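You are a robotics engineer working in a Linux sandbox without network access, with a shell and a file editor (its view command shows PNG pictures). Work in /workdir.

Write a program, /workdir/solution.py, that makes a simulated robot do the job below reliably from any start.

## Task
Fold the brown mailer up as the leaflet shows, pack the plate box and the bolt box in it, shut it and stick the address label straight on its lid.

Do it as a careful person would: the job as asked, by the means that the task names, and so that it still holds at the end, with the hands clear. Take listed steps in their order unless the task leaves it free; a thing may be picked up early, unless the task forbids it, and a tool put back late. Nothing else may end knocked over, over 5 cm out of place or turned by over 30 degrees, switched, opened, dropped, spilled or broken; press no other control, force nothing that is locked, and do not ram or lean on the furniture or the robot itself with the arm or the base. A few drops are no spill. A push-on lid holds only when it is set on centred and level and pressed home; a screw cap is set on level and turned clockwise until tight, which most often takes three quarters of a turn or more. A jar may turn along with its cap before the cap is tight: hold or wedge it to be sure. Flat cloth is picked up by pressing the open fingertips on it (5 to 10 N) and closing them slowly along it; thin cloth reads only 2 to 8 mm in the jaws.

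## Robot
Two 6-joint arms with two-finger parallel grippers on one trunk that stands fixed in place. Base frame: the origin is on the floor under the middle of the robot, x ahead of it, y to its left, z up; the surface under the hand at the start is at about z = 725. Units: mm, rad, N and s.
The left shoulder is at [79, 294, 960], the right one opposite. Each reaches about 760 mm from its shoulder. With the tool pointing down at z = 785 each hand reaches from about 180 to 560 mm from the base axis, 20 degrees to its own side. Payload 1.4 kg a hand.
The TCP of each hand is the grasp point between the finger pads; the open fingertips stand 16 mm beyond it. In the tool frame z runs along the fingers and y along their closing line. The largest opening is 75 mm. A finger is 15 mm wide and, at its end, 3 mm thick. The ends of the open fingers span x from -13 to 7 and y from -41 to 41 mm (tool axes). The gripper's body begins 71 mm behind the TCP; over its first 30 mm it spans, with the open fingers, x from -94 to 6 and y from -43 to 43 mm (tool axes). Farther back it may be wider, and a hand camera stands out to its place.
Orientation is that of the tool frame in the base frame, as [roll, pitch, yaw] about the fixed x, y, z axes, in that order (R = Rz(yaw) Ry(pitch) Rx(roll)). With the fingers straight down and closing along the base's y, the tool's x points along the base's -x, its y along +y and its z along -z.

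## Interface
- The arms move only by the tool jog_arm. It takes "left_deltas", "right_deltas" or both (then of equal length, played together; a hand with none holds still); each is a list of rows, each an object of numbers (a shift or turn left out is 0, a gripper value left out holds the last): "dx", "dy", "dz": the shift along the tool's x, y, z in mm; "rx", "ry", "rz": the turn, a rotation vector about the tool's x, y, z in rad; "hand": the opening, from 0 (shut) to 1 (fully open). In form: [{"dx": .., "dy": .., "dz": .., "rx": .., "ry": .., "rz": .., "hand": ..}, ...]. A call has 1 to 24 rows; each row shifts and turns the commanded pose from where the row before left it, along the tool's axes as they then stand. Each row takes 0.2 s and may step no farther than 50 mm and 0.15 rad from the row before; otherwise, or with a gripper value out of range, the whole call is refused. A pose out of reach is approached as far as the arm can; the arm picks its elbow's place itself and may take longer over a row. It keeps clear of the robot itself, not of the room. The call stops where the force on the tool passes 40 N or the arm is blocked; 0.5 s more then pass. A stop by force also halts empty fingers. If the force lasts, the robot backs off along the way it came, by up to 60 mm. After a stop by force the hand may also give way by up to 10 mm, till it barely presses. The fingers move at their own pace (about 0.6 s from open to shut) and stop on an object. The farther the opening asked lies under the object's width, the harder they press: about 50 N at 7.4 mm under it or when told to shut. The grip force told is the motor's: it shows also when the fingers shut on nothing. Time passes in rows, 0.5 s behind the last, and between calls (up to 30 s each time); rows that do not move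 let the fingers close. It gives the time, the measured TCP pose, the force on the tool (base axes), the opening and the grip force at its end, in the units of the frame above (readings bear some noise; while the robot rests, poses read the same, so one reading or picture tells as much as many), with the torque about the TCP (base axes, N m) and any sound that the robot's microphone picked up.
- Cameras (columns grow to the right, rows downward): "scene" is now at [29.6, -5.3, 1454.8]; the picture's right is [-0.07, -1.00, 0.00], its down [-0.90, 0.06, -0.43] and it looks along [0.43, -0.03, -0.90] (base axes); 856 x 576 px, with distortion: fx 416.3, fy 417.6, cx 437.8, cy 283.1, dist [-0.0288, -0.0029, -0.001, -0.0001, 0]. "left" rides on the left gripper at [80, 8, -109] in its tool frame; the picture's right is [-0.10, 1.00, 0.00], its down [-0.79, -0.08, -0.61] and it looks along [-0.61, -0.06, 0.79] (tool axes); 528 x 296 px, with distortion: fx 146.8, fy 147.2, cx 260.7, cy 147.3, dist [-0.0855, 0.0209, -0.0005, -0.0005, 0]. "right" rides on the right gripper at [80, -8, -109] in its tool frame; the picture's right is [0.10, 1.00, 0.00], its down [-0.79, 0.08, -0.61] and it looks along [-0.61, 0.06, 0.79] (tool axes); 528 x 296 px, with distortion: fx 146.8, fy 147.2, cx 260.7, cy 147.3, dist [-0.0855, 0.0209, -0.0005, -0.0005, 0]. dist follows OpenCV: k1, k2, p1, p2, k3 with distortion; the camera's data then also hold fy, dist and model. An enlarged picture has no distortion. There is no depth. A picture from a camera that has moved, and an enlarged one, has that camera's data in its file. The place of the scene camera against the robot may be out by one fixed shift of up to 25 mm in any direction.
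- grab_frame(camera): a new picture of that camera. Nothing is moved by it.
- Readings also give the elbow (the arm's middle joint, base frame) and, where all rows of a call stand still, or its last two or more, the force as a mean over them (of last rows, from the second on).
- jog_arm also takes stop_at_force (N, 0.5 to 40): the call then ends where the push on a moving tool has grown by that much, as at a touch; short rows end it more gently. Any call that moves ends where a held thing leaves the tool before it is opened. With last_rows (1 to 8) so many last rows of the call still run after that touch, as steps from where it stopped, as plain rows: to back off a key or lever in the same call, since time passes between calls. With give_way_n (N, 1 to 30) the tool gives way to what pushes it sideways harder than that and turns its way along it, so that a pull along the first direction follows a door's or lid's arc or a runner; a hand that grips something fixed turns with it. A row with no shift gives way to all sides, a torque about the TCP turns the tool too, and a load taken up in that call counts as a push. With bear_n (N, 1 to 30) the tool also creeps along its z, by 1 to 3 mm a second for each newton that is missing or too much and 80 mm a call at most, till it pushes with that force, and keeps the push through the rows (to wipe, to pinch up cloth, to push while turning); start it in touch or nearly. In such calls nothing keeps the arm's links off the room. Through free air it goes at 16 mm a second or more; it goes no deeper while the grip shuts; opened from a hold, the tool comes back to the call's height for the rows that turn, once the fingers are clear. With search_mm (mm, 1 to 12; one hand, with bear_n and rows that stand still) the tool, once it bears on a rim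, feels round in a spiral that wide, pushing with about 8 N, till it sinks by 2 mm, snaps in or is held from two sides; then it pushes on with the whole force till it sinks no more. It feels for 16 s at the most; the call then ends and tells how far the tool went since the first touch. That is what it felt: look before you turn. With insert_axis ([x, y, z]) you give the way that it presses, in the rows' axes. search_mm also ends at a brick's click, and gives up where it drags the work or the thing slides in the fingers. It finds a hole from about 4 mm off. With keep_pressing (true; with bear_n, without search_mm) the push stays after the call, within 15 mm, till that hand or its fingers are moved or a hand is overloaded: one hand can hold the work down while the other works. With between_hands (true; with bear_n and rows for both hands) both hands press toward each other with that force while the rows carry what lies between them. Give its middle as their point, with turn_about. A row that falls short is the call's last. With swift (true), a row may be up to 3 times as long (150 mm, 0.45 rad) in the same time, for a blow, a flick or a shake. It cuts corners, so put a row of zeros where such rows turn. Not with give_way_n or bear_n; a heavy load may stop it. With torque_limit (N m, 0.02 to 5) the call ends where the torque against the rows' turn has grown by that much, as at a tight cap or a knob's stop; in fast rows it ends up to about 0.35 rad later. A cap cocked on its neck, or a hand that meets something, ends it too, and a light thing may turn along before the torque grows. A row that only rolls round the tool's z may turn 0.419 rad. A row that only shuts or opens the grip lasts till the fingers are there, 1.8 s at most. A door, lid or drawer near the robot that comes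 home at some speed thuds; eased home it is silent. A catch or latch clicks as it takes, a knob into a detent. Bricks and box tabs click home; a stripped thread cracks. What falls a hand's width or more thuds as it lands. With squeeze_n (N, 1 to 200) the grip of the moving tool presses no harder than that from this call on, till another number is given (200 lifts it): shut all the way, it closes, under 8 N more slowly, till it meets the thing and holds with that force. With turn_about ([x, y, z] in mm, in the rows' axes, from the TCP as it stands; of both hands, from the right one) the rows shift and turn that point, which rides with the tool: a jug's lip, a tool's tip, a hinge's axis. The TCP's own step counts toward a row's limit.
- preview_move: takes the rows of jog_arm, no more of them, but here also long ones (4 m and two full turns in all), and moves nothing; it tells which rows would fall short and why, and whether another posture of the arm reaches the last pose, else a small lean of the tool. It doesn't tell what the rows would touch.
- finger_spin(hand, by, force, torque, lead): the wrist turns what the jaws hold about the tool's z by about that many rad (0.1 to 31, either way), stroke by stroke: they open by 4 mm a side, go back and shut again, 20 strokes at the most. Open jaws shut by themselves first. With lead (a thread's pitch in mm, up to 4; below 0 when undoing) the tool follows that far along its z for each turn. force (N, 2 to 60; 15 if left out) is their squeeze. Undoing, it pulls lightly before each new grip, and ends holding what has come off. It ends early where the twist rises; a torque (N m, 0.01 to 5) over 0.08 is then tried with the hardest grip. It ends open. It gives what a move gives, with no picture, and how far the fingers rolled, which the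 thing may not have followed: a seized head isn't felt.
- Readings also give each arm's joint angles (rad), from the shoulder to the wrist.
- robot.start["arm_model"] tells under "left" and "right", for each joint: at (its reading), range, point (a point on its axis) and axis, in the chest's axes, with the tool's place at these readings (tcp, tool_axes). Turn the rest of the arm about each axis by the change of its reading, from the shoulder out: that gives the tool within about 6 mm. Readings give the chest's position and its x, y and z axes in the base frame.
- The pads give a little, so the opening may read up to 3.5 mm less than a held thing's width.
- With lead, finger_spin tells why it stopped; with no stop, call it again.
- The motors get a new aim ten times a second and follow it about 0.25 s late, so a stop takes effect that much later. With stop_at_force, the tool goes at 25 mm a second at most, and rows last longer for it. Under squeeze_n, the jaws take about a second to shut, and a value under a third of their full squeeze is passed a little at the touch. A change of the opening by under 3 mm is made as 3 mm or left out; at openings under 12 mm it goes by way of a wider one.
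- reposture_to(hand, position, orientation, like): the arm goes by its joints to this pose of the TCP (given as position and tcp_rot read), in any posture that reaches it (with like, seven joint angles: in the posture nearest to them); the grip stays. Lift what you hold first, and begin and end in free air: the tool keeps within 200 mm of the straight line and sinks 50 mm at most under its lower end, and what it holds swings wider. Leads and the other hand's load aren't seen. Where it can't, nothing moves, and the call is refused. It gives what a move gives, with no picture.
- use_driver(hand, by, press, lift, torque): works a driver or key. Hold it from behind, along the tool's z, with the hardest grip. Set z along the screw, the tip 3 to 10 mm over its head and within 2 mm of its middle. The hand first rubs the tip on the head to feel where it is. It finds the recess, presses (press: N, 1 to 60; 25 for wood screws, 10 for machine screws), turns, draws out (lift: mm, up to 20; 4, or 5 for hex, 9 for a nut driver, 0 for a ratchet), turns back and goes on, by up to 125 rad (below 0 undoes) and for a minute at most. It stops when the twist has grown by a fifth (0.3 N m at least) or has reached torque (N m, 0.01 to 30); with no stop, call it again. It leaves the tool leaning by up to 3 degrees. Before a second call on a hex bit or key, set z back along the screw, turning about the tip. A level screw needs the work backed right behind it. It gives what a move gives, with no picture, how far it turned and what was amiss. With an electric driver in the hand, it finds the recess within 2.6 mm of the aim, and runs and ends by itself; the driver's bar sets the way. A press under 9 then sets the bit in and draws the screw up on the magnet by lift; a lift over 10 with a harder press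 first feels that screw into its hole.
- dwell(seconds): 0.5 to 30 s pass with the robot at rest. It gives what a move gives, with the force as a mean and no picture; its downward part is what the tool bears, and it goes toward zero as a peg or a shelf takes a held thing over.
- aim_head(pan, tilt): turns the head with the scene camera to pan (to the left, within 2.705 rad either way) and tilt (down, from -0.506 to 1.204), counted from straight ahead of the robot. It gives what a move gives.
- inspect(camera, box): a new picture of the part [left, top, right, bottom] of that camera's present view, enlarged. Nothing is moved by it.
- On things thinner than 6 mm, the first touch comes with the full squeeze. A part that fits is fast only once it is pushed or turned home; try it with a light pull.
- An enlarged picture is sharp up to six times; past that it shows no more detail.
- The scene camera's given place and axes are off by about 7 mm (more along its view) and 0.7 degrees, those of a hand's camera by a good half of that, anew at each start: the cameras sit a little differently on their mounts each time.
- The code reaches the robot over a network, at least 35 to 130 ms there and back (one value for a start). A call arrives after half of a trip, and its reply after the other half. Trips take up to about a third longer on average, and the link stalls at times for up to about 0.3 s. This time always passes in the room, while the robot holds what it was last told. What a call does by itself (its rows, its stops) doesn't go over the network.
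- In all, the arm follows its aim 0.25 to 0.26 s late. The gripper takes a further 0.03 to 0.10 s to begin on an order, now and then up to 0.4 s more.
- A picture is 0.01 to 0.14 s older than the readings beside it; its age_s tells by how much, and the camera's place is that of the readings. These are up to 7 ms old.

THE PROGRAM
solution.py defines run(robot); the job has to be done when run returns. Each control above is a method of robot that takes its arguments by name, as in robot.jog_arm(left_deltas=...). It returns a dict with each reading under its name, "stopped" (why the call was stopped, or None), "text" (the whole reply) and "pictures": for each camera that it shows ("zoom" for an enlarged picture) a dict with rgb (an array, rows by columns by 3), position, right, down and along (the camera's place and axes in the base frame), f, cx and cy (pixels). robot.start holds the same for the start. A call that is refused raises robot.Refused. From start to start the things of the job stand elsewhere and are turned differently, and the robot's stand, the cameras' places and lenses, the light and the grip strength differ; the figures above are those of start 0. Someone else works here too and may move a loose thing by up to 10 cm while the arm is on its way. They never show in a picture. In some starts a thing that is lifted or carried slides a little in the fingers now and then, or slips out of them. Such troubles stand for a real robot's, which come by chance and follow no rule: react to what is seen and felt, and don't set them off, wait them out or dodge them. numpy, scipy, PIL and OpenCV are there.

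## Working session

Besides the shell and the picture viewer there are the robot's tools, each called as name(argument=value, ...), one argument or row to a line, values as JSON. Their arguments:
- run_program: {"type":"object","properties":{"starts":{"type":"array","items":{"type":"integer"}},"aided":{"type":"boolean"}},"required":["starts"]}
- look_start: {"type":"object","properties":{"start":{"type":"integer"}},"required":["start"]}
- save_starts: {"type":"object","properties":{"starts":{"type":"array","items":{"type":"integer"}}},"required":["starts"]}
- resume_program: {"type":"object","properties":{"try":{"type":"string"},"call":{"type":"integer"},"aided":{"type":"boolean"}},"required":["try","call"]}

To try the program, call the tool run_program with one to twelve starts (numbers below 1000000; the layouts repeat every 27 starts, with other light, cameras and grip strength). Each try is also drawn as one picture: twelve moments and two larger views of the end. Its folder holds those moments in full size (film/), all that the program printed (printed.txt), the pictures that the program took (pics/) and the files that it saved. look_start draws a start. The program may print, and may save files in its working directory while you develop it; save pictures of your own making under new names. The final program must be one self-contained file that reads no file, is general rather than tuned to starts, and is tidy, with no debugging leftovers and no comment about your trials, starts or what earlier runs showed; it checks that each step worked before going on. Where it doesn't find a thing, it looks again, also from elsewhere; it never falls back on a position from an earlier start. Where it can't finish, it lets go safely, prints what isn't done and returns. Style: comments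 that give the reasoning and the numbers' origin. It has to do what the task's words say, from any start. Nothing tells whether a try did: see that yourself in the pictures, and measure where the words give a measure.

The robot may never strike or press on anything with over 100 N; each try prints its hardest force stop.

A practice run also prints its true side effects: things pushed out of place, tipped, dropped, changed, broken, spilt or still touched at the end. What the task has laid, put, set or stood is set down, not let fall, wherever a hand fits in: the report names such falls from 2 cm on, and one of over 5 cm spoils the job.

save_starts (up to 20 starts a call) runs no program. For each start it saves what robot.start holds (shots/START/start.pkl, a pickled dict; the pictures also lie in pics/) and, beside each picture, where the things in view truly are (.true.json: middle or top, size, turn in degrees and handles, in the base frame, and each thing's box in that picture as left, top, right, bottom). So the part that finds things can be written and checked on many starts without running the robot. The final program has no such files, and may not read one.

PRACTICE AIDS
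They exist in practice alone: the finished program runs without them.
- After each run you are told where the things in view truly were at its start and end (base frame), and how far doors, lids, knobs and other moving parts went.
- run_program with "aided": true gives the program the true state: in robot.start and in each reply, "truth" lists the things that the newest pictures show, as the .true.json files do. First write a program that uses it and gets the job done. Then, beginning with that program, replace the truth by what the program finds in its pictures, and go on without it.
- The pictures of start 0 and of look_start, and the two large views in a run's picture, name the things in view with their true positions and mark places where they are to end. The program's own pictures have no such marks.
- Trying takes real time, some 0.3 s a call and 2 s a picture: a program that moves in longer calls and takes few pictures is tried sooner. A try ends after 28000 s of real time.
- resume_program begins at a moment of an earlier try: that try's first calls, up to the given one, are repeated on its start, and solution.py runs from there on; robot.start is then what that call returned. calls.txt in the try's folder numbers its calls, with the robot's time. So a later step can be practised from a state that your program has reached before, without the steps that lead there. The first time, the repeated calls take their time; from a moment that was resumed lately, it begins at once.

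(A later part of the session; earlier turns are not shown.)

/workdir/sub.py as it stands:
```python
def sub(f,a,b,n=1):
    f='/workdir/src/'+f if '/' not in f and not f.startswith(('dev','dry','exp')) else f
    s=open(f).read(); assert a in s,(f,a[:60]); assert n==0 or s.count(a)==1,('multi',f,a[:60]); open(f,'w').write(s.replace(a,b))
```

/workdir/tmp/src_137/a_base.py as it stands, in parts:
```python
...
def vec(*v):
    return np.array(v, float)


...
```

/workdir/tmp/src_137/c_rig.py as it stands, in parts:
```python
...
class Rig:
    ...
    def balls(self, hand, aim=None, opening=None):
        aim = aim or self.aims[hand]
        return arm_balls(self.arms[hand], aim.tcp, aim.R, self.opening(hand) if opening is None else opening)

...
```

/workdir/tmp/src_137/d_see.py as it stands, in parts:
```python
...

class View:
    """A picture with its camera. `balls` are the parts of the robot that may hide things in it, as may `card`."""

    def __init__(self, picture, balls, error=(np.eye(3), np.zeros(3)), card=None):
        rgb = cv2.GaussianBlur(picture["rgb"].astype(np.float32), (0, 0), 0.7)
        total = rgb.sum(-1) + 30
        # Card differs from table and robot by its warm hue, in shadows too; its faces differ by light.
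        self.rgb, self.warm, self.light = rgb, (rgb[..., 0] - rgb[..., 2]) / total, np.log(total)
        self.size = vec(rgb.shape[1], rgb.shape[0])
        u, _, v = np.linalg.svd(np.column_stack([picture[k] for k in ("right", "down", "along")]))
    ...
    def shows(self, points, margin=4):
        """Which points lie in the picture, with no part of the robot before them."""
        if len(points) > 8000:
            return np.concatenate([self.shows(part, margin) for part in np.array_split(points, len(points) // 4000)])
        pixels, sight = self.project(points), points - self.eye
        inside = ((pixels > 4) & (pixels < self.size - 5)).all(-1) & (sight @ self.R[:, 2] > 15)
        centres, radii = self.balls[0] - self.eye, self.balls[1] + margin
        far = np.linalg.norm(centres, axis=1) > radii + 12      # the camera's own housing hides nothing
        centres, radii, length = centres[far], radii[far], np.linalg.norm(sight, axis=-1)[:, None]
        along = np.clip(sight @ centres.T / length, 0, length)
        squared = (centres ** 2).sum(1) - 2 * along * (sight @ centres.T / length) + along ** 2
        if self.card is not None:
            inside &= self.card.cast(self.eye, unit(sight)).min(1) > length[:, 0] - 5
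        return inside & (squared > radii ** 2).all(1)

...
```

```bash
cd /workdir && cat src/o_fold.py
```

```text
    def track(self, hand, aims, stride=2, slack=np.inf, **options):
        """Plays pushes a few at a time, each time making up for how far the soft arm has fallen short.
        That is done along the push only: friction ties the finger to the card in the other ways."""
        bias = 0.0
        for k in range(0, len(aims), stride):
            part = aims[k:k + stride]
            self.play(hand, [a.moved(bias * unit(a.force), force=a.force) for a in part], **options)
            miss = part[-1].point - self.mailer.local(self.rig.tip(hand, part[-1].at))
            way = unit(part[-1].force)
            bias = np.clip(bias + 0.7 * miss @ way * (not self.dry), -20, 20)
            self.trace(f"miss {miss} bias {bias:.0f}", hand)
            if np.linalg.norm(miss - min(miss @ way, 0) * way) > slack:
                raise Blocked("the finger is held back")

    def pry(self, move, roll, shift):
        """Rolls the hand by `roll` degrees, standing `shift` mm farther out. Tells whether the flap then
        presses on the finger."""
        rig, hand, stand, inner, wide = self.rig, move.hand, move.stand.moved(shift * move.hinge.flat), move.inner, move.wide
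        axis, push = self.mailer.R @ np.cross(move.hinge.flat, move.hinge.raised), -20 * UP
        # The squeeze draws the inner fingertip towards the crease, so the arm pulls against that.
        pull = push - move.pull * self.mailer.R @ move.hinge.flat
        rolled = lambda angle, opening, force: Aim(pivot.point, turn(axis * np.radians(angle)) @ pivot.R, opening, force, inner(max(opening, move.length + 2)))
        self.play(hand, [stand.moved(8 * UP)], step=8)
        miss = (stand.point - self.mailer.local(rig.tip(hand, stand.at))) * (1 - UP)
        both = Aim(stand.tcp + move.R @ inner(0) + miss, move.R, wide, at=inner(0))
        self.play(hand, [both.moved(3 * UP), both, both.moved(0, force=-10 * UP)], step=8)
        for _ in range(2):
            rig.go({hand: rig.here(hand, inner(0.8 * wide)).moved(0, force=push)}, step=8)
        # The inner fingertip slides at about 14 N. The jaws are told an opening at which they press so
        # hard with that tip still inside the crease; left to shut, they would draw it onto the flap.
        rig.go({hand: [rig.aims[hand].moved(0, move.length + move.spare + more, pull) for more in (3.5, 3.5, 0, 0)]}, squeeze_n=200)
        pivot = rig.here(hand, inner(move.length + 2))
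        rig.go({hand: [rolled(a, move.length + (move.spare if a < 20 else -2.6), pull) for a in np.linspace(0, roll, 8)]}, swing=0.05)
        risen = rig.squeeze(hand) > 1.5
        rig.go({hand: [rolled(roll, wide, push)] * 2 + [rolled(a, wide, push / 2) for a in np.linspace(roll, 1, 4)]}, swing=0.1)
        self.let_go(hand, 14)
        return risen or self.dry

    def start_flap(self, name, moves, nips):
        """Pries the named flap in one of the given ways, while the other hand holds the base. The first
        hold on the edge is only as deep as the card is thick, so a stiff flap is raised a little first, in
        up to `nips` goes; then the finger can take it from lower down. Tells whether it stays up."""
        move = moves[self.arrange(*[move.work for move in moves])]
        self.hold(OTHER[move.hand], BASE, lambda x, y: abs(x + 40 * SIDE[move.hand]) + abs(y), move.work[move.hand],
                  [{name: angle} for angle in (12, 30, 55)], force=18)
        self.travel(move.hand, move.stand.moved(25 * UP).placed(self.mailer))
        shifts = itertools.islice(itertools.cycle((-1, -4, 2, -2, 0)), self.tried.count(name), None)
        self.tried += [name, (name, move.hand)]
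        any(self.pry(move, 26, next(shifts)) for _ in range(nips))
        self.pry(move, 44, -1 if nips else next(shifts))
        self.let_go(move.hand)
        self.let_go(OTHER[move.hand])
        self.angles[name] = 18
        self.park()
        self.review(sweep(name, 0, 40))
        return self.raised(name)

    def raised(self, name):
        """A well pried flap springs back to 16 degrees or more; the look can take a flat one for up to 11."""
        return name in self.tried and self.bent(name) > max(16.5 - self.tried.count(name), 12)

    def fold_front(self):
        if self.bent("front") < 25:
            pries = [Pry(hand, crease("front", {}, x=SIDE[hand] * 45), 62, vec(-SIDE[hand], 0, 0), 35, True) for hand in HANDS]
            # A pry that has failed twice is left to the other hand, if that has room for it.
            fresh = [pry for pry in pries if self.tried.count(("front", pry.hand)) < 2]
            if not self.start_flap("front", fresh if len(fresh) == 1 and self.best_place(fresh[0].work)[1] > 5 else pries, 6):
                return
        moves = [FrontFold(hand, self.bent("front")) for hand in HANDS]
        move = moves[self.arrange(*[move.work for move in moves])]
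        hand = move.hand
        self.travel(hand, move.entry[0].placed(self.mailer))
        self.hold(OTHER[hand], BASE, lambda x, y: abs(x + SIDE[hand] * 30) + 2 * y, move.work[hand], move.shapes, force=22)
        self.play(hand, move.entry, step=10)
        self.track(hand, move.arc, step=10)
        self.rig.wait(8)
        self.trace("over", hand)
        self.play(hand, move.out, step=15)
        self.angles["front"] = 81
        self.let_go(OTHER[hand])

    def fold_back(self):
        ready = lambda move: not move.flat or self.bent(f"{move.hand} wing") > 25

        def score(move):
            pry = np.inf if ready(move) else max(self.best_place(pry.work)[0] for pry in move.pries)
            return min(pry, self.best_place(move.work)[0]) - 6 * self.tried.count(move.hand)
        move = max((BackFold(hand, self.angles) for hand in HANDS), key=score)
        hand, grip = move.hand, move.grip
        self.tried.append(hand)
        if not ready(move) and not self.start_flap(f"{hand} wing", move.pries, 1):
            return
        self.arrange(move.work)
        self.travel(hand, move.entry[0].placed(self.mailer))
        self.hold(OTHER[hand], BASE, lambda x, y: abs(x) - 2 * y, move.first[::2], [{"back": a} for a in (70, 86)])
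        self.play(hand, move.entry, step=10)
        self.play(hand, move.pinch[:-1], step=10)
        self.play(hand, move.pinch[-1:] * 3, squeeze_n=12)
        self.trace("pinched", hand)
        self.track(hand, move.first, step=12)
        self.trace("up", hand)
        # The lid would come down on a hand that stands on the base, so that hand moves to the side flap.
        self.play(hand, [grip(a) for a in (74, 64, 54, 44)], step=20)
        self.let_go(OTHER[hand], 70)
        self.angles["back"], self.holding = 44, hand
        self.hold(OTHER[hand], FLAPS[OTHER[hand]], lambda x, y: abs(x), move.second[::2], [{"back": a} for a in (90, 110, 125, move.over)])
        self.track(hand, move.second, step=12)
        self.rig.wait(8)
        self.trace("over", hand)
        self.play(hand, [grip(a) for a in np.linspace(move.over, 82, 7)], step=20)
        self.play(hand, [grip(82).moved(0, 30)] * 2, squeeze_n=200)
        self.play(hand, [grip(82).moved(-60 * grip(82).R[:, 2], 30)], step=15)
        self.angles.update({"back": 81, f"{hand} wing": 5})
        self.let_go(OTHER[hand])

    def pusher(self, hand, stations):
        """Aims for a shut fingertip at each station (point, push, the card's shape there; mailer frame).
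        Of all chains of attitudes, it takes the one that keeps best clear of card, things and joint limits."""
        rig, R = self.rig, self.mailer.R @ ATTITUDES
        other, costs = rig.balls(OTHER[hand]), []
        for k, (point, push, shape) in enumerate(stations):
            tree = cKDTree(np.vstack([self.mailer(card_points(shape)), *self.things.values()]))
            # Neither edge of the triangular finger may pass through the card.
            edges = np.vstack([R @ edge for edge in (vec(0, 0, -1), unit(vec(-1, 0, -1)))])
            crossed = Card(self.mailer, shape).cast(self.mailer(point), edges).min(1).reshape(2, -1).min(0) < 100
            cost = 2e4 * crossed
            # The first station must also be open to a hand that comes in along its fingers.
            for back in (0,) if k else (0, 25, 55):
                tcp = self.mailer(point) - np.einsum("nij,nj->ni", R, leading(ATTITUDES, push)) - back * R[..., 2]
                margin = rig.margin(hand, tcp, R)
                cost += (40 * np.maximum(0.35 - margin, 0)) ** 2 + 2e5 * np.maximum(0.08 - margin, 0)
                good = cost < cost.min() + 2e4
                centres, radii = balls = arm_balls(rig.arms[hand], tcp[good], R[good], 0)
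                free = np.minimum(tree.query(centres, distance_upper_bound=70)[0], centres[..., 2] - self.table) - radii
                # The farther a part is from the fingertip, the less sure its place.
                need = np.minimum(0.35 * (np.linalg.norm(centres - self.mailer(point), axis=-1) - 10), 25)
                cost[good] += (np.maximum(need - free, 0) ** 2 * 8 / (np.maximum(need, 0) + 3)).max(1) + np.maximum(45 - gap(balls, other), 0) ** 2
            costs.append(cost)
        chain, total = cheapest_chain(costs, SWING_COST)
        self.note(f"pusher cost {total:.0f}", *[f"{np.degrees(np.arctan2(*R[1::-1, 2])):.0f}/{np.degrees(np.arccos(-R[2, 2])):.0f}/{np.degrees(np.arctan2(*R[1::-1, 0])):.0f}" for R in ATTITUDES[chain]])
        return [Aim(point, R, 0, push, leading(R, push)) for (point, push, _), R in zip(stations, ATTITUDES[chain])]

    def push_flap(self, hand, name, over, rest, spot, force, seconds=5):
        """Pushes the standing flap `name` to the angle `over` by a finger on `spot` (panel, x, y), keeps it
        there till the crease has set, and backs out. It should spring back to `rest`."""
        if self.locked:
            self.hold_wall(OTHER[hand])
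        elif not self.holding:
            self.hold(OTHER[hand], FLAPS[OTHER[hand]], lambda x, y: abs(x), force=18)
        start = self.angles.get(name, 0)
        way = np.sign(over - start)

        def station(angle, behind, force):
            shape = {**self.angles, name: angle}
            point, normal = outside(shape, *spot, behind if way > 0 else -behind - CARD)
            return point, way * force * normal, shape
        angles = np.linspace(start + 5 * way, over, int(abs(over - start) / 14) + 2)
        first, *arc = self.pusher(hand, [station(start, 18, 1e-3)] + [station(a, 0, force) for a in angles])
        clear = first.moved(-55 * first.R[:, 2])
        self.approach(hand, clear)
        self.play(hand, [first], step=15)
        self.track(hand, arc, 3, step=12)
        self.rig.wait(seconds)
        self.play(hand, [a.moved(0) for a in arc[::-1]] + [first, clear], step=25)
        self.angles[name] = rest
        self.trace("done", hand)

    def fold_ear(self, hand, wall):
        name = f"{hand} {wall} ear"
        self.push_flap(hand, name, 158, 90, (name, SIDE[hand] * 149, 86 if wall == "back" else -86), 1.0)

    def right_wall(self, hand, wall):
        spot = (f"{hand} wing", SIDE[hand] * 128, 195) if wall == "back" else ("front", SIDE[hand] * 70, -108)
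        self.push_flap(hand, wall, 96, 79, spot, 1.0 if wall == "back" else 3.0, 1)

    def flatten_wing(self, hand):
        name = f"{hand} wing"
        self.push_flap(hand, name, -15, 0, (name, SIDE[hand] * 135, 195), 1.2, 4)

    def roll_side(self, hand):
        move = SideRoll(hand, self.bent(f"{hand} outer"), self.bent(f"{hand} top", f"{hand} inner"))
        rig, root = self.rig, move.root
        self.arrange(together(move.work, self.handle() or move.stand))
        self.travel(hand, move.entry[0].placed(self.mailer))
        if self.locked:
            self.hold_wall(OTHER[hand])
        else:
            self.hold(OTHER[hand], BASE, lambda x, y: abs(x + 50 * SIDE[hand]) + abs(y), move.work[hand], [move.shape(90, 90)], force=18)
        self.look()
        self.play(hand, move.entry, step=10)
        # On its right way the finger keeps within 10 mm of its aims.
        self.track(hand, move.lift, 4, slack=18, step=12)
        self.trace("lifted", hand)
        self.track(hand, move.bend, slack=18, step=10)
        # The inner wall passes the ears only while the outer one stands within 84 to 91 degrees.
        for shift in np.outer((0, 3, -3, 6, -6), root.flat):
            bias = np.zeros(3)
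            for aim in move.close[:-3]:
                for _ in range(3):
                    self.play(hand, [aim.moved(bias + shift, force=aim.force)], step=6)
                    miss = aim.point + shift - self.mailer.local(rig.tip(hand, fingertip(aim.R, root.flat, rig.opening(hand))))
                    bias = np.clip(bias + 0.8 * miss * (1, 0, 0.6) * (not self.dry), (-15, 0, -5), (15, 0, 8))
                    if abs(miss[0]) < 1.6 and miss[2] > -4:
                        break
                if miss[2] < -8:
                    self.trace(f"jam {miss}", hand)
                    break
            else:
                break
        self.play(hand, [a.moved(bias * (1, 0, 0) + shift, force=a.force) for a in move.close[-3:]], step=6)
        return move

    def latch_side(self, move, latched):
        """Rolling the hand about its palm works as a cam, and draws the inner wall down into its slots."""
        rig, hand = self.rig, move.hand
        x, y = self.mailer.local(rig.tip(hand, PALM))[0], move.palm[1]
        excess = 0.0

        def press(roll, force, squeeze, opening=0):
            """The hand sinks as the wall gives, so the force is fed forward from where it has got to; gives
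            how far it sank. The robot stops with over 22 N on the palm, or near the other arm; neither does harm."""
            nonlocal excess
            palm = np.clip(self.mailer.local(rig.tip(hand, PALM)), (x, y - 9, 0), (x, y + 5, np.inf))
            aim = Aim(palm, move.attitude(roll), opening, -max(force - excess, 4) * UP, PALM).placed(self.mailer)
            if rig.margin(hand, *rig.arms[hand].command(aim)) > 0.02 or roll < 10:
                try:
                    rig.go({hand: [aim] * 2}, step=8, swing=0.04, squeeze_n=float(squeeze))
                    excess = np.clip(excess + 0.6 * (rig.force(hand)[2] - force - 2) * (force > 15), 0, 8)
                except Blocked as reason:
                    if "force" in str(reason):
                        raise
                    excess = min(excess + 3, 8)
            return palm[2] - self.mailer.local(rig.tip(hand, PALM))[2]
        press(0, 8, 35, 13)
        for force, squeeze in ((20, 26), (20, 32), (22, 28), (22, 34), (24, 30), (24, 38)):
            for part in (0.5, 0.8, 1, 1, 1, 1):
                if latched() or press(7, part * (force - 2), 9) < 2.5 and part == 1:
                    break
            # Outer wall, ears and inner wall read 9 mm or more.
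            if rig.opening(hand) < 7.5 and not latched() and not self.dry:
                raise Blocked("the side wall is not between the fingers")
            # A hard squeeze by an upright hand would only lever the wall's top up against the palm.
            for roll in (5, 10, 15, 20, 24, 28, 32):
                if not latched():
                    press(roll, force, np.interp(roll, (5, 20), (15, squeeze)))
        self.trace(f"latch {roll} {force} clicks {rig.clicks}", hand)
        rig.clicks += self.dry
        if not latched():
            raise Blocked("the tabs do not click")
        # The tabs click as they enter, and a straight press drives them home. The load comes off
        # before the jaws open, or the hand would drop onto the wall.
        roll = 0.7 * np.degrees(np.linalg.norm(rotvec(rig.pose(hand)[1].T @ self.mailer.R @ move.attitude(0))))
        press(roll, 4, 20)
        rig.open(hand, max(rig.opening(hand) + 4, 22))
        excess = 0.0
        for force in (6, 16, 22):
            press(3, force, 200, 22)
        # The hand stays on the finished wall, to hold the box and to move it.
        self.release()
        for roll in (3, 8, 8):
            press(roll, 14, 200, 4)
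        self.holding = hand

    def close_side(self, hand):
        """The tabs' click is the proof of a locked wall; its folds hide each other from the camera."""
        clicks = self.rig.clicks

        def latched():
            if self.rig.clicks > clicks:
                self.locked.add(hand)
                self.angles.update(locked_shape([hand]))
            return hand in self.locked
        try:
            self.latch_side(self.roll_side(hand), latched)
        finally:
            latched()

    def release(self):
        """Takes the hand that holds the mailer off it."""
        rig, hand = self.rig, self.holding
        if not hand:
            return
        aim = rig.aims[hand]
        if np.array_equal(aim.at, PALM):
            # The fingers reach deep down both faces of the wall, so they leave it in their own plane.
            rig.go({hand: aim.moved(0, force=-4 * UP)}, step=12)
            here = rig.here(hand, PALM).moved(0, 44)
            up = unit(UP - here.R[:, 1] * here.R[2, 1])
            rig.go({hand: [here.moved(0, force=-4 * UP)] * 3 + [here, here.moved(25 * up)]}, step=8)
        elif rig.opening(hand) < 20:
            rig.go({hand: [aim.moved(0)] + [aim.moved(0, 26)] * 2}, step=8)
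        self.let_go(hand, 70)
        self.travel(hand, self.home(hand))
```

```bash
cd /workdir && PYTHONPATH=. python3 - <<'EOF'
from sub import sub
sub('d_see.py', '''class View:
    """A picture''', '''# The front edge of the plate that carries the arms (measured in scene pictures); it hides the table's near strip.
SHELF = vec(152, 0, 960)


class View:
    """A picture''')
sub('d_see.py', '''        centres, radii = self.balls[0] - self.eye, self.balls[1] + margin
''', '''        if self.eye[0] < SHELF[0]:
            inside &= np.cross(SHELF - self.eye, sight)[:, 1] < 0
        centres, radii = self.balls[0] - self.eye, self.balls[1] + margin
''')
EOF
python3 -c "
import numpy as np
e=np.array([115,0,-500.]); print(np.cross(e,[300,0,-730.])[1], np.cross(e,[100,0,-730.])[1])"; cat V; X= ./V 137_start65 'roll_side right|right side' 70 | cut -c1-230 | head -120
```

```text
-66050.0 33950.0
#!/bin/bash
# ./V run 'start regex' lines : compact verbose log from a match on
cd /workdir; d=runs/$1; [ -d $d ] || d=$(ls -d runs/$1* | head -1)
grep -v travel $d/verbose.txt | sed -E 's/ r e\[[^]]*\] F(\[[^]]*\]) w62[^ ]*/ r\1/; s/ l e\[[^]]*\] F(\[[^]]*\]) w62[^ ]*/ l\1/; s/^([0-9]+)s ([a-z_]+):[0-9]+/\1 \2/; s/\(the readings are from after the stop\); the commanded pose is now the measured one//; s/; the commanded pose is now the measured one//' | awk -v p="$2" '$0~p{f=1} f' | grep -vE "${X:-^\$}" | cut -c1-${W:-150} | head -${3:-40}
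== 224s right side come off th
 arranged [399 126] -82 worth [ 8 -231 23 -260]
 holder left free 111 apart 38 at [-65 34 3] z [-0 -0 -10] x [-5 -9 0]
 approach 0.88
234 stand l[1 2 11] 
235 stand l[2 1 19] 
240 pry l[1 1 18] r e[-0 1 3] F[0 -0 1] w75/0 
243 pry l[1 1 18] r e[ 6 -16 -12] F[1 0 7] w75/0 
246 pry l[0 2 18] r e[4 -6 -5] F[-1 0 20] w75/0 
246 pry l[0 -0 21] r e[1 0 -0] F[-1 0 22] w75/0 
248 pry l[1 1 18] r[2 2 18] 
252 pry l[1 2 18] r e[-5 3 3] F[8 -2 22] w58/2 | Rinner=43
255 pry l[-1 1 19] r e[3 6 2] F[-0 1 10] w75/0 | Rinner=16
256 let_go l[-0 0 19] r e[2 1 -2] F[-1 2 -1] w75/0 
258 let_go l[1 1 20] r e[2 -1 -4] F[0 0 -1] w75/0 
260 let_go l[1 1 -2] 
 look share 0.95 moved [0 -0] -0.0
 true/seen Rinner=16/17 | err [-7 -1] 1.0
 look share 0.95 moved [-0 -0] -0.0
 true/seen | err [-7 -1] 1.0
== 266s front wall stand
 arrange from [399 126] -82 worth [-66 -72] to [430 127] -85 worth 18
 route cost 8 space 15
 slide 4 of 4 left 25 [-83 84] [ 0 0 -10] right 25 [141 -86] [ 0 0 -10]
 approach 0.84
 approach 0.87
286 draw l e[1 0 -1] F[1 -0 9] w0/42 
287 draw l e[-0 -0 -1] F[0 -0 12] w0/42 
290 draw r e[ 4 -3 -10] F[1 2 6] w0/42 
291 draw r e[0 -0 -1] F[-1 1 13] w0/42 
292 draw l e[-3 -6 -2] F[-0 -6 13] w0/41 r e[ 5 -7 -10] F[-0 -4 9] w0/42 | M[415 127 727]-83
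294 draw l e[-1 3 -2] F[-3 -7 12] w0/41 r e[ 2 -1 -10] F[2 -6 9] w0/42 | M[432 129 727]-85
294 draw l e[-2 -1 -2] F[-4 -8 13] w0/42 r e[ 2 -3 -10] F[3 -6 9] w0/42 | M[438 129 727]-86
295 draw l e[1 -0 -2] F[-1 1 13] w0/42 r e[ 2 -3 -10] F[3 -5 9] w0/42 
 slid miss [0 1 0] bias [1 -0 0] miss [2 2 0] bias [2 2 0]
298 draw l e[-2 -3 -4] F[1 1 -1] w0/41 r e[0 -2 -3] F[-2 3 -1] w0/42 
 look share 0.95 moved [-2 2] -0.3
 true/seen | err [-7 -0] 1.0
 arranged [432 129] -85 worth [ 17 -228]
 holder right free 13 apart 45 at [88 -10 3] z [-6 0 -8] x [8 -0 -6]
 approach 0.92
317 stand r[-1 -0 7] 
320 stand r[1 -1 19] 
324 pry l e[-1 2 2] F[-0 0 0] w75/0 r[0 -2 19] 
326 pry l e[-2 -1 -2] F[0 -0 8] w75/0 r[-0 -0 19] 
328 pry l e[-2 -7 -4] F[1 3 18] w75/0 r[0 -1 18] 
329 pry l e[-0 -0 -0] F[-0 2 20] w75/0 r[-1 -1 18] 
331 pry l e[-3 7 3] F[-2 -6 21] w61/11 r[0 -2 19] 
334s stopped in row 8 (right hand): the force on the tool passed its limit at 40 N 
 STOP l F[-1 0 2] T[-0 0 -0] q[12 37 0 114 34 52 -69] m0.85 r F[-1 -0 2] T[0 -0 -0] q[36 53 0 85 23 61 -52] m1.03 {}
352 pry l e[-2 66 0] F[-2 -7 14] w58/0 r[-1 -0 18] | M[490 124 726]-95
354 pry l e[-3 37 10] F[-0 5 11] w74/0 r[-1 -1 18] 
356 let_go l e[-1 14 0] F[-1 0 -1] w75/0 r[-0 0 19] 
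357 pry l e[0 9 2] F[-1 -1 2] w75/0 r[-1 -0 19] 
359 pry l e[-1 12 -0] F[-1 0 13] w75/0 r[-0 -1 18] 
361 pry l e[-4 -6 -6] F[0 3 16] w75/0 r[-2 -0 18] 
362 pry l e[-2 0 -2] F[-0 2 23] w75/0 r[-2 0 17] 
364 pry l e[-4 8 2] F[-1 -6 22] w60/6 r[0 -1 19] | M[487 125 726]-94
366 pry l e[-1 4 -0] F[0 -9 18] w58/0 r[0 -2 18] 
369 pry l e[2 -4 -0] F[-4 -4 18] w74/0 r[-1 -0 18] 
370 let_go l e[2 5 -2] F[-0 0 -0] w74/0 r[0 -1 19] 
371 pry l e[0 13 3] F[-1 2 -0] w74/0 r[0 -1 19] 
374 pry l e[-0 12 -0] F[0 1 11] w74/0 r[-0 0 18] 
376 pry l e[-4 -6 -6] F[0 2 22] w74/0 r[-1 0 18] 
376 pry l e[-1 0 -2] F[-2 1 24] w74/0 r[-0 -0 18] 
379 pry l e[-4 9 2] F[-2 -7 24] w61/5 r[-0 0 18] 
381 pry l e[-1 5 -1] F[ 0 -13 19] w58/0 r[-1 -1 18] 
383 pry l e[3 -3 0] F[-2 -3 16] w75/0 r[-1 -0 17] 
385 let_go l e[3 5 -2] F[0 0 -0] w75/0 r[1 -1 20] 
386 pry l e[-0 12 3] F[0 -2 -0] w75/0 r[-1 -1 20] 
```

```bash
cd /workdir && cat src/g_moves.py src/s_steps.py src/z_run.py
```

```text
# ---------------------------------------------------------------- the folds, as aims in the mailer's frame
#
# A crease keeps about 0.58 of the angle that it is held at for some seconds, so all flaps are overfolded.
# The long creases yield at about 0.33 N m, the wings' at 0.15 and the ears' at 0.05; the forces follow
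# from that. Each class has `work`, the aims by hand that decide where the mailer may lie for it.

AWAY = vec(0, 1, 0)


def mirrored(hand, x, y, z, azimuth, tilt, camera, opening=0, force=0):
    """An aim that is given for the left hand, or its mirror image for the right one."""
    if hand == "right":
        x, azimuth, camera = -x, 180 - azimuth, 180 - camera
    return Aim((x, y, z), pointing(azimuth, tilt, camera), opening, -force * UP)


class Pry:
    """Raises a flat flap: one fingertip stands just inside its crease, the other squeezes its cut edge, and
    the hand rolls about the first. The slight roll at the start sets the outer fingertip on the table."""

    def __init__(self, hand, hinge, length, side, lean, stiff=False):
        self.hand, self.hinge, self.length, self.wide = hand, hinge, length, min(length + 18, OPEN)
        # The arm's pull on the edge (N), and by how much the jaws are told to stay wider than the flap.
        self.pull, self.spare = (9, -2.6) if stiff else (5, 0.5)
        self.R = hinge.astride(90 - 2.3, side, lean)
        self.stand = Aim(hinge.at(0, -max(9, 66 - length), -CARD / 2), self.R, self.wide, at=self.inner(self.wide))
        self.work = {hand: [Aim(self.stand.point, hinge.astride(88 + roll, side, lean), self.wide, -20 * UP, self.stand.at)
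                            for roll in (0, 15, 30, 44, 50)]}

    def inner(self, opening):
        return fingertip(self.R, -self.hinge.flat, opening)


class FrontFold:
    """One finger goes under the pried front wall and pushes it over; the other stays ahead of the wall."""

    def __init__(self, hand, first=0, over=142):
        self.hand, side, hinge = hand, vec(-SIDE[hand], 0, 0), crease("front", {}, x=SIDE[hand] * 70)

        def finger(point, attack, force=None):
            R = hinge.astride(attack, side, 38)
            return Aim(point, R, 40, force, fingertip(R, hinge.flat, 40))
        # At about 140 degrees the ears meet the side flaps.
        self.arc = [finger(hinge.at(a, np.interp(a, (20, 60), (52, 45)), np.interp(a, (20, 60), (12, 2.5))), np.interp(a, (50, 130), (60, 90)),
                           np.interp(a, (25, 50), (2, 6)) * hinge.normal(a)) for a in np.linspace(max(first, 32), over, 16)]
        self.entry = [finger(hinge.at(0, r, -z), 60) for r, z in ((76, 50), (76, 36), (72, 8), (52, 8))]
        if first > 32:
            self.entry = [self.arc[0].moved(out * hinge.along(first) - 10 * hinge.normal(first)) for out in (55, 0)]
        self.out = [finger(hinge.at(a, r, 6), 75) for a, r in ((120, 45), (100, 45), (78, 45), (80, 100))]
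        self.work = {hand: self.entry + self.arc[1::2], OTHER[hand]: [mirrored(OTHER[hand], -35, 25, CARD, 120, 12, -90, 62, 22)]}
        self.shapes = [{"front": a} for a in (90, 120, over)]


class BackFold:
    """A pried wing, lightly pinched, is the handle by which lid and back wall are swung over."""

    def __init__(self, hand, angles, over=142):
        self.hand, self.over, self.flat = hand, over, angles["back"] < 15
        self.pries = [Pry(hand, crease(f"{hand} wing", {}, y=y), 54.5, AWAY, lean) for y, lean in ((202, 42), (188, 46), (202, 30))]
        self.entry = [self.grip(0, 0, 50, 76, 30), self.grip(0, 0, 50, 68, 4), self.grip(0, 0, 50, 24, 4)]
        self.pinch = [self.grip(0, 0, opening, 24, 5 + (opening == 0)) for opening in (40, 30, 20, 10, 7, 0)]
        start = 3 if self.flat else min(angles["back"], 62)
        self.first, self.second = self.arc(start, start + 17, 84), self.arc(46, 84, over)
        if not self.flat:
            # After a fold that fell short the wing stands free in the air.
            spot = crease(f"{hand} wing", angles, y=192).at(angles[f"{hand} wing"], 24)
            self.pinch = [Aim(spot, self.first[0].R, opening) for opening in (50, 20, 0)]
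            self.entry = [self.pinch[0].moved(-back * self.first[0].R[:, 2]) for back in (65, 0)]
        # The other hand must be able to stand on the base, and then on its side flap.
        self.work = {hand: self.entry + self.first[::3] + self.second[::-3],
                     OTHER[hand]: [mirrored(OTHER[hand], *stand, 62, 26) for stand in ((0, -25, CARD, 90, 12, -90), (-148, -19, CARD, 0, 24, 0))]}

    def grip(self, angle, force=0.0, opening=0, radius=22, under=None):
        # The wing bends and turns in the pinch on the way, which keeps the wrist within its range.
        lean, bend = np.interp(angle, (0, 20, 85, 125), (26, 20, -25, -42)), np.interp(angle, (0, 70, 142), (27, 24, -12))
        wall, wing = crease("back", {}), crease(f"{self.hand} wing", {"back": angle}, y=192)
        R = wing.astride(bend, wall.along(angle), lean)
        point = wing.at(bend, radius, 2) if under is None else wing.at(0, radius, -under)
        return Aim(point, R, opening, force * wall.normal(angle), fingertip(R, -wing.normal(bend), opening))

    def arc(self, start, loaded, end):
        return [self.grip(a, np.interp(a, (start, loaded), (0.3, 2.6))) for a in np.linspace(start, end, int((end - start) / 8) + 1)]


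class SideRoll:
    """One finger lifts the pried side and bends its inner wall over; then the other finger backs the outer
    wall, and the hand shuts on both. Last, the palm presses the tabs into their slots."""

    def __init__(self, hand, first=0, bent=17):
        """`first` and `bent` are the angles that outer and inner wall have kept from an earlier go."""
        self.hand, self.root = hand, crease(f"{hand} outer", {}, y=29)
        low = np.interp(bent, (12, 17), (1, 5))
        self.entry = [self.finger(self.root.at(0, r, -z), 48, 0) for r, z in ((150, 40), (141, low), (120, low))]
        # The inner crease gives by some 25 degrees under the push. The finger moves down the inner wall as
        # soon as it can, lest that wall slip away under it.
        bent = max(bent, 15)
        self.lift = [self.pushing(up, bent + np.interp(up, (0, 25), (9, 25)), 50, np.interp(up, (15, 45), (1.8, 2.2)),
                                  OPEN if first > 15 else np.interp(up, (35, 75), (0, OPEN)), np.interp(up, (15, 45), (50, 32)), np.interp(up, (0, 35), (12, 1)))
                     for up in np.linspace(max(first, 4), 84, 12)]
        self.bend = [self.pushing(87, over, attack, 150 / radius, OPEN, radius, lean=lean)
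                     for over, attack, radius, lean in ((46, 52, 37, 33), (58, 57, 43, 38), (70, 62, 48, 43), (82, 66, 50, 48)) if over > min(bent + 20, 80)]
        self.close = [self.closing(over) for over in (88, 100, 110, 120, 130, 142, 155, 168) if over > min(bent, 115)]
        if bent > 60 and first > 15:
            # A push on so bent an inner wall would bend it on, not raise the outer one.
            self.bend = self.bend * int(bent < 80)
            R = self.root.astride(62, AWAY, 48)
            self.lift = [Aim(self.root.at(up, 48, 2), R, OPEN, 3.5 * self.root.normal(up), fingertip(R, self.root.flat)) for up in np.linspace(min(first, 80), 88, 8)]
        if first > 15:
            self.entry = [self.lift[0].moved(15 * self.root.flat - back * self.lift[0].R[:, 2]) for back in (50, 0)]
        shut = Aim(self.root.at(90, 17, -3.2), self.close[-1].R, 0, at=self.close[-1].at * (1, 0, 1))
        self.palm = shut.tcp + shut.R @ PALM
        rolled = [Aim(self.palm, self.attitude(roll), 20, -24 * UP, PALM) for roll in (0, 22)]
        self.work = {hand: self.entry + (self.lift + self.bend + self.close)[::2] + rolled}
        self.stand = {OTHER[hand]: [mirrored(OTHER[hand], -59, -25, CARD, 90, 12, -90, 62, 22)]}
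        # The back ear lies under the lid's wing, which leaves the hand about one way to fold it.
        self.ear = {hand: [mirrored(hand, -149, 68, 25, 0, 52, -84), mirrored(hand, -64, 48, 25, 49, 52, -35)]}

    def attitude(self, roll):
        return self.root.astride(90 + roll, AWAY, 48)

    def shape(self, up, over):
        """The side's creases with its outer wall at `up` and its inner wall bent by `over` against that."""
        top = np.interp(over, (0, 40, 125, 180), (0, 10, 10, 60))
        return {f"{self.hand} outer": up, f"{self.hand} top": top, f"{self.hand} inner": over - top}

    def finger(self, point, attack, opening, force=None, lean=30):
        R = self.root.astride(attack, AWAY, lean)
        return Aim(point, R, opening, force, fingertip(R, self.root.normal(attack), opening))

    def on_wall(self, up, over, radius, behind=1.0):
        return outside(self.shape(up, over), f"{self.hand} inner", SIDE[self.hand] * (177.4 + radius), 29, behind)

    def pushing(self, up, over, attack, force, opening, radius=50, behind=1.0, lean=30):
        point, normal = self.on_wall(up, over, radius, behind)
        return self.finger(point, attack, opening, force * normal, lean)

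    def closing(self, over):
        """The outer fingertip on the outer wall, with the inner one where it bends the inner wall to `over`."""
        attack, point = np.interp(over, (90, 135, 160), (66, 84, 90)), self.on_wall(88, over, np.interp(over, (85, 140), (51, 43)))[0]
        opening = ((self.root.at(88, 42, CARD / 2) - point) @ self.root.flat) / sin(attack) - 1
        inner = self.finger(point, attack, opening, lean=48)
        at = fingertip(inner.R, self.root.flat, opening)
        return Aim(inner.tcp + inner.R @ at, inner.R, opening, np.interp(over, (110, 170), (-4, 0)) * UP, at)


def front_grip(hand):
    """A pinch on the front wall. It leans far outwards, clear of lid and wings."""
    hinge = crease("front", {}, x=45 * SIDE[hand])
    return Aim(hinge.at(90, 36), hinge.astride(90, vec(-SIDE[hand], 0, 0), 42), 24)


def side_grip(hand):
    """A pinch on a locked side wall, whose middle lies 3 mm inside its crease."""
    hinge = crease(f"{hand} outer", {}, y=29)
    return Aim(hinge.at(90, 28, -3.2), hinge.astride(90, AWAY, 48), 32)


class WingFold:
    """The wing is pinched and turned about its crease; a push would fold the lid as well."""

    def __init__(self, hand, angles, over=146):
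        self.hand, self.over, self.first = hand, over, angles[f"{hand} wing"]
        self.hinge = crease(f"{hand} wing", angles, y=209)
        # Its own weight does not keep the box from turning along. So the other hand lays the slanted edges
        # of its fingers across the side wall, where it is out of the way.
        self.rest = Aim((-105 * SIDE[hand], -24, 66), mirrored(OTHER[hand], 0, 0, 0, 0, 51, 0).R, 24, at=vec(-19, 0, 1))
        self.work = {hand: [self.grip(self.first, 40, 55), self.grip(88, 36, 55)] + [self.grip(a) for a in np.linspace(self.first, over, 6)],
                     OTHER[hand]: [self.rest.moved(0, force=-9 * UP)]}

    def grip(self, angle, opening=0, back=0):
        R = self.hinge.astride(angle, -UP, 49) @ yawed(180)
        return Aim(self.hinge.at(angle, 35) - back * R[:, 2], R, opening)


class TuckFold:
    """The tuck's crease is as stiff as the lid's, so a push would fold the lid instead. The left hand
    pinches the tuck and turns it, while it leans on the lid the other way; then it sets the lid upright."""

    def __init__(self, angles, over=122, back=-45):
        self.angles, lid, first = angles, angles["lid"], angles["tuck"]
        self.entry = [self.grip(lid, first, 0, 50, 78), self.grip(lid, first, 0, 50)]
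        self.arc = [self.grip(np.interp(a, (first, over), (lid, back)), a, np.interp(a, (first, first + 40), (0, 5))) for a in np.linspace(first, over, 14)]
        self.forward = [self.grip(a, over + back - a, force) for a, force in zip(np.linspace(back, 6, 6), (4, 2, 0, -1, -2, -2))]
        self.out = [self.grip(-2, 70)] + [self.grip(-2, 70, 0, 50)] * 3 + [self.grip(-2, 70, 0, 50, 78)]
        self.work = {"left": self.entry + self.arc[1::3] + self.forward[1::2] + self.out[-1:]}

    def grip(self, lid, tuck, force=0.0, opening=0, radius=24):
        hinge = crease("tuck", {**self.angles, "lid": lid}, x=-10)
        aim = Aim(hinge.at(tuck, radius), hinge.astride(tuck, vec(1, 0, 0), 40), opening)
        # Equal and opposite moments at both creases are one force through the lid's middle.
        middle = hinge.at(0, -59)
        return Aim(middle, aim.R, opening, -force * hinge.raised, (middle - aim.tcp) @ aim.R)


class LidFold:
    """One fingertip of the left hand bends the tuck under and the other comes behind the lid. So held, the lid
    is carried down till the tuck is behind the front wall. Then the hand rolls onto the finger on the lid,
    which lets the tuck out, and presses. Only the tuck's spring against the front wall keeps the lid shut,
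    so the tuck is bent little farther than the 102 degrees that it takes to pass that wall."""

    BENT, ROLL, RADIUS, SIDEWAYS = 118, 30, 36, vec(1, 0, 0)

    def __init__(self, angles):
        self.angles, lid, first = angles, angles["lid"], min(angles["tuck"], 100)
        self.entry = self.bending(lid, first, 20, 0, 30)
        self.bend = [self.bending(np.interp(a, (first, self.BENT), (lid, 8)), a, np.interp(a, (100, self.BENT), (20, 0)), np.interp(a, (first, first + 25), (1, 5)))
                     for a in np.linspace(first, self.BENT, 9)]
        self.carry = [self.carrying(a) for a in np.linspace(10, 72, 15)]
        self.roll = [self.pressing(72, aslant, opening) for aslant, opening in ((33, 42), (39, 46), (48, 52), (60, 58), (72, 62))]
        self.press = [self.pressing(a, a, 62) for a in (76, 81, 86, 90)]
        self.work = {"left": [self.entry] + self.bend[::4] + self.carry[::4] + self.roll[::2] + self.press[-1:]}

    def fold(self, lid):
        return crease("tuck", {**self.angles, "lid": lid}, x=5)

    def bending(self, lid, tuck, gap, force, behind=CARD / 2):
        hinge, aslant = self.fold(lid), np.interp(tuck, (70, self.BENT - 10), (5, self.ROLL))
        point, R = hinge.at(tuck, self.RADIUS, behind), hinge.astride(-aslant, self.SIDEWAYS, 45)
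        opening = min(((point - hinge.point) @ hinge.raised + CARD / 2 + gap) / cos(aslant) - 2, OPEN)
        return Aim(point, R, opening, force * unit(hinge.at(0, -118) - point), fingertip(R, hinge.raised, opening))

    def carrying(self, lid):
        # Bearing down shuts the lid, which takes 3.6 N there, and keeps the box from sliding.
        down = np.interp(lid, (20, 60), (6.5, 4.2))
        return self.bending(lid, self.BENT, 0, 0).moved(0, force=-down * UP - max(3.6 - down * sin(lid), 0) / cos(lid) * AWAY)

    def pressing(self, lid, aslant, opening, force=5.5):
        hinge = self.fold(lid)
        R = hinge.astride(-aslant, self.SIDEWAYS, 45)
        return Aim(hinge.at(0, -self.RADIUS, CARD / 2), R, opening, -force * UP, fingertip(R, -hinge.normal(-aslant), opening))


def box_grip(name, lean, end, along):
    """A grip across the box, in its own axes, with the fingertips 5 mm above its underside."""
    R = yawed(end) @ axes(vec(sin(lean), 0, -cos(lean)), vec(1, 0, 0))
    return Aim((along, 0, 5 - SIZES[name][2] / 2), R, SIZES[name][1] + 22, at=fingertip(R, UP) * (1, 0, 1))


def lowering(name):
    """The box's places on its way into the mailer. The fingers are too thick to stand between a box and a
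    wall, so the first box goes to the back wall tilted."""
    x, tilt, ys = {"plate box": (-12, 22, (0, 8, 16, 31, 31)), "bolt box": (15, 0, (-14, -22, -23, -18, -18))}[name]
    floor = CARD + SIZES[name][1] / 2 * sin(tilt) + SIZES[name][2] / 2 * cos(tilt)
    return [Block((x, y, floor + up), turn(vec(np.radians(tilt), 0, 0)), SIZES[name]) for y, up in zip(ys, (80, 40, 20, 3, -1.5))]

    # ------------------------------------------------------------ the steps and their checks

    def recover(self):
        """Lets go of the mailer, backs the hands out along their fingers and upwards, and parks them."""
        rig, hands, self.holding = self.rig, sorted(HANDS, key=lambda hand: hand == self.holding), None
        for _ in range(4):
            low = [hand for hand in hands if rig.tip(hand)[2] < self.table + 260 and np.linalg.norm(rig.tip(hand) - self.home(hand).point) > 40]
            for hand in low:
                with contextlib.suppress(Blocked):
                    rig.go({hand: rig.here(hand)}, step=12)
                if not self.carried or hand != self.carried.hand:
                    rig.open(hand, min(rig.opening(hand) + 14, OPEN))
            for hand in low:
                here = rig.here(hand)
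                ways = [[here.moved(-back * here.R[:, 2]), here.moved(up * UP - back * here.R[:, 2])]
                        for back, up in ((35, 45), (35, 15), (10, 45), (0, 30))]
                way = max(ways, key=lambda way: min(self.reach(hand, way), 0.03))
                # A hand at the end of its reach is left to `park`, which takes it back by its joints.
                with contextlib.suppress(Blocked):
                    rig.go({hand: way if self.reach(hand, way) > -0.03 else here}, step=12)
            try:
                for hand in hands:
                    self.travel(hand, self.home(hand))
                return
            except Blocked as reason:
                self.note(f"BLOCKED recover: {reason}")
                hands.reverse()
        raise GiveUp("an arm is stuck")

    def review(self, *doubts, place=(6, 2)):
        """Measures the mailer anew, and searches for it if it is not where it was."""
        before, doubts = (self.mailer, self.angles), [shapes for shapes in doubts if locked_shape(self.locked).keys().isdisjoint(shapes[0])]
        options = [(self.look(*doubts, place=place), self.mailer, self.angles)]
        # Some 60 % or more of the outline are found where the mailer is, and 10 % by chance.
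        for aside, enough in ((400, 0.6), (560, 0.35)):
            if max(option[0] for option in options) > enough:
                break
            self.release()
            self.park(aside)
            view, guesses = self.view("scene"), []
            for shape in [{}] + [shape for shapes in doubts[:1] for shape in shapes]:
                self.mailer, self.angles = before[0], {**before[1], **shape}
                guesses.append((*self.search(view), self.angles))
            for self.mailer, _, self.angles in sorted(guesses, key=lambda guess: -guess[1])[:2]:
                options.append((self.look(*doubts, place=(15, 4)), self.mailer, self.angles))
        matched, self.mailer, self.angles = max(options, key=lambda option: option[0])
        if matched < 0.35:
            raise GiveUp("the mailer is not to be seen")

    def ensure(self, what, done, step, *doubts, tries=4, anyway=False, needed=True):
        """Takes `step` till a look at the mailer shows that it is `done`; with `anyway` once in any case."""
        for count in range(tries + 1):
            if (count == tries or not anyway) and done() or count == tries and not needed:
                return
            if count == tries:
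                raise GiveUp(what)
            self.begun(what, count)
            try:
                step()
                anyway = False
                self.park()
            except Blocked as reason:
                self.note(f"BLOCKED {what}: {reason}")
                self.trace("blocked", "left")
                self.recover()
            self.review(*doubts)

    def persist(self, step):
        """Takes up a step again if a move between its checked parts was stopped. What is done is not redone."""
        for _ in range(3):
            try:
                return step()
            except Blocked as reason:
                self.note(f"BLOCKED step: {reason}")
                trouble = str(reason)
                self.recover()
        raise GiveUp(trouble)

    def finish(self):
        """Leaves the hands clear."""
        try:
            if self.carried:
                self.put_back()
            self.release()
            self.park()
        except Blocked:
            with contextlib.suppress(GiveUp):
                self.recover()

    def begun(self, what, count):
        pass

    def get_ready(self):
        for _ in range(3):
            self.park()
            self.find_mailer()
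            self.note_room()
            if self.calibrate():
                self.look()
                self.note_room()
                return
        raise GiveUp("the hands' cameras do not show the mailer")

    def note_room(self):
        view = self.view("scene")
        self.edge, self.things["leaflet"] = locate_edge(view, self.table), locate_leaflet(view, self.table)
        self.survey(list(SIZES))
        self.park()

    def within(self, low, high, crease):
        return lambda: low <= self.bent(crease) <= high

    def fold_walls(self):
        # The inner side walls can be pried only while nothing else stands in the hand's way.
        for hand in HANDS:
            inner = f"{hand} inner"
            pries = [Pry(hand, crease(inner, {}), 61, way * AWAY, lean) for lean in (22, 40) for way in (1, -1)]
            self.ensure(f"the {hand} side does not come off the table", lambda: self.raised(inner), lambda: self.start_flap(inner, pries, 0), tries=6)
        # Once an ear is folded in, it keeps its wall from being overfolded; so a poor fold is mended now.
        for least, tries in ((66, 6), (74, 2)):
            self.ensure("the front wall does not stand", self.within(least, 110, "front"), self.fold_front, sweep("front", 0, 80, 10), tries=tries, needed=tries > 2)
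        self.ensure("the back wall does not stand", self.within(66, 110, "back"), self.fold_back, sweep("back", 0, 80, 10),
                    *[sweep(f"{hand} wing", -20, 40) for hand in HANDS], *[sweep(f"{hand} back ear", -40, 20) for hand in HANDS], tries=6)

    def fold_side(self, hand):
        move, wing = SideRoll(hand), f"{hand} wing"
        # A wall that leans out is seen edge-on, and looks like one that leans in; but none springs back to over 85.
        walls = {wall: sweep(wall, 55, 85, 10) for wall in ("back", "front")}

        def attempt():
            ears = together(move.ear, self.handle() or move.stand)
            if min(self.bent(f"{hand} {wall} ear") for wall in ("back", "front")) < 72:
                self.arrange(together(ears, move.work) if self.best_place(together(ears, move.work))[1] > 5 else ears)
            for wall, shapes in walls.items():
                ear = f"{hand} {wall} ear"
                self.ensure(f"the {ear} is not folded in", self.within(72, 115, ear), lambda: self.fold_ear(hand, wall),
                            sweep(ear, -40, 120), shapes, sweep(wing, -20, 60))
            self.ensure(f"the {wing} is in the way", self.within(-40, 18, wing), lambda: self.flatten_wing(hand), sweep(wing, -20, 60), walls["back"],
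                        tries=3, needed=False)
            if not self.locked:
                # Pushing ears and wing makes the walls sink, till the first side holds them.
                for wall, shapes in walls.items():
                    self.ensure(f"the {wall} wall has sunk", self.within(73, 115, wall), lambda: self.right_wall(hand, wall), shapes, sweep(wing, -20, 60),
                                tries=2, anyway=self.bent(wall) < 78, needed=False)
                self.release()
            self.begun(f"{hand} side roll", 0)
            self.close_side(hand)
        self.ensure(f"the {hand} side wall is not locked", lambda: hand in self.locked, attempt,
                    [move.shape(up, over) for up in (0, 25, 50, 70) for over in (25, 50, 80, 110, 140)], *walls.values(), tries=5)

    def pack_boxes(self):
        for name in ("plate box", "bolt box"):
            self.ensure(f"the {name} is not packed", lambda: self.stowed(name), lambda: self.pack(name), tries=5)

    def shut(self):
        """Shuts the box at a place where the label can be laid on it too."""
        for hand in HANDS:
            wing = f"{hand} wing"
            self.ensure(f"the {wing} is not folded in", self.within(78, 110, wing), lambda: self.fold_wing(hand), sweep(wing, -20, 120))
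        shutting = together(TuckFold(self.angles).work, LidFold({**self.angles, "tuck": 68}).work, {"right": [front_grip("right")]})
        self.arrange(*[together(shutting, grip.work) for grip in self.label_grips()])
        self.ensure("the tuck is not folded", lambda: self.bent("tuck") > 50, self.fold_tuck, sweep("lid", -30, 30, 10), sweep("tuck", 0, 100))
        self.ensure("the lid is not shut", lambda: self.bent("lid") > 70, self.fold_lid, sweep("lid", 0, 90, 10))
        self.press_lid()

    def press_lid(self):
        self.ensure("the lid does not stay shut", lambda: self.bent("lid") > 86, lambda: self.dab([vec(0, -35, 64)], 11), sweep("lid", 60, 90, 10))

    def label(self):
        self.ensure("the label is not on the lid", self.labelled, self.stick_label, tries=5)
        label = self.blocks["label"]
        spots = [self.mailer.local(label(x, y, 0)) for y in (25, 0, -25) for x in (-30, 0, 30)]
        self.ensure("the label is not pressed on", self.labelled, lambda: self.dab(spots, 11), sweep("lid", 70, 90, 10), anyway=True)
        self.press_lid()
        # Straight, to a careful eye, is within 5 degrees.
        if abs(wrap(self.blocks["label"].yaw - self.mailer.yaw)) > 5:
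            raise GiveUp("the label does not lie straight")


def run(robot):
    job = Job(robot)
    steps = {"find the mailer": job.get_ready, "raise front and back wall": job.fold_walls,
             "fold the left side": lambda: job.fold_side("left"), "fold the right side": lambda: job.fold_side("right"),
             "pack the boxes": job.pack_boxes, "shut the box": job.shut, "stick the label on": job.label}
    for count, step in enumerate(steps.values()):
        try:
            job.persist(step)
        except GiveUp as reason:
            print(f"Stopped because {reason}. Not done: {', '.join(list(steps)[count:])}.")
            break
    job.finish()
```

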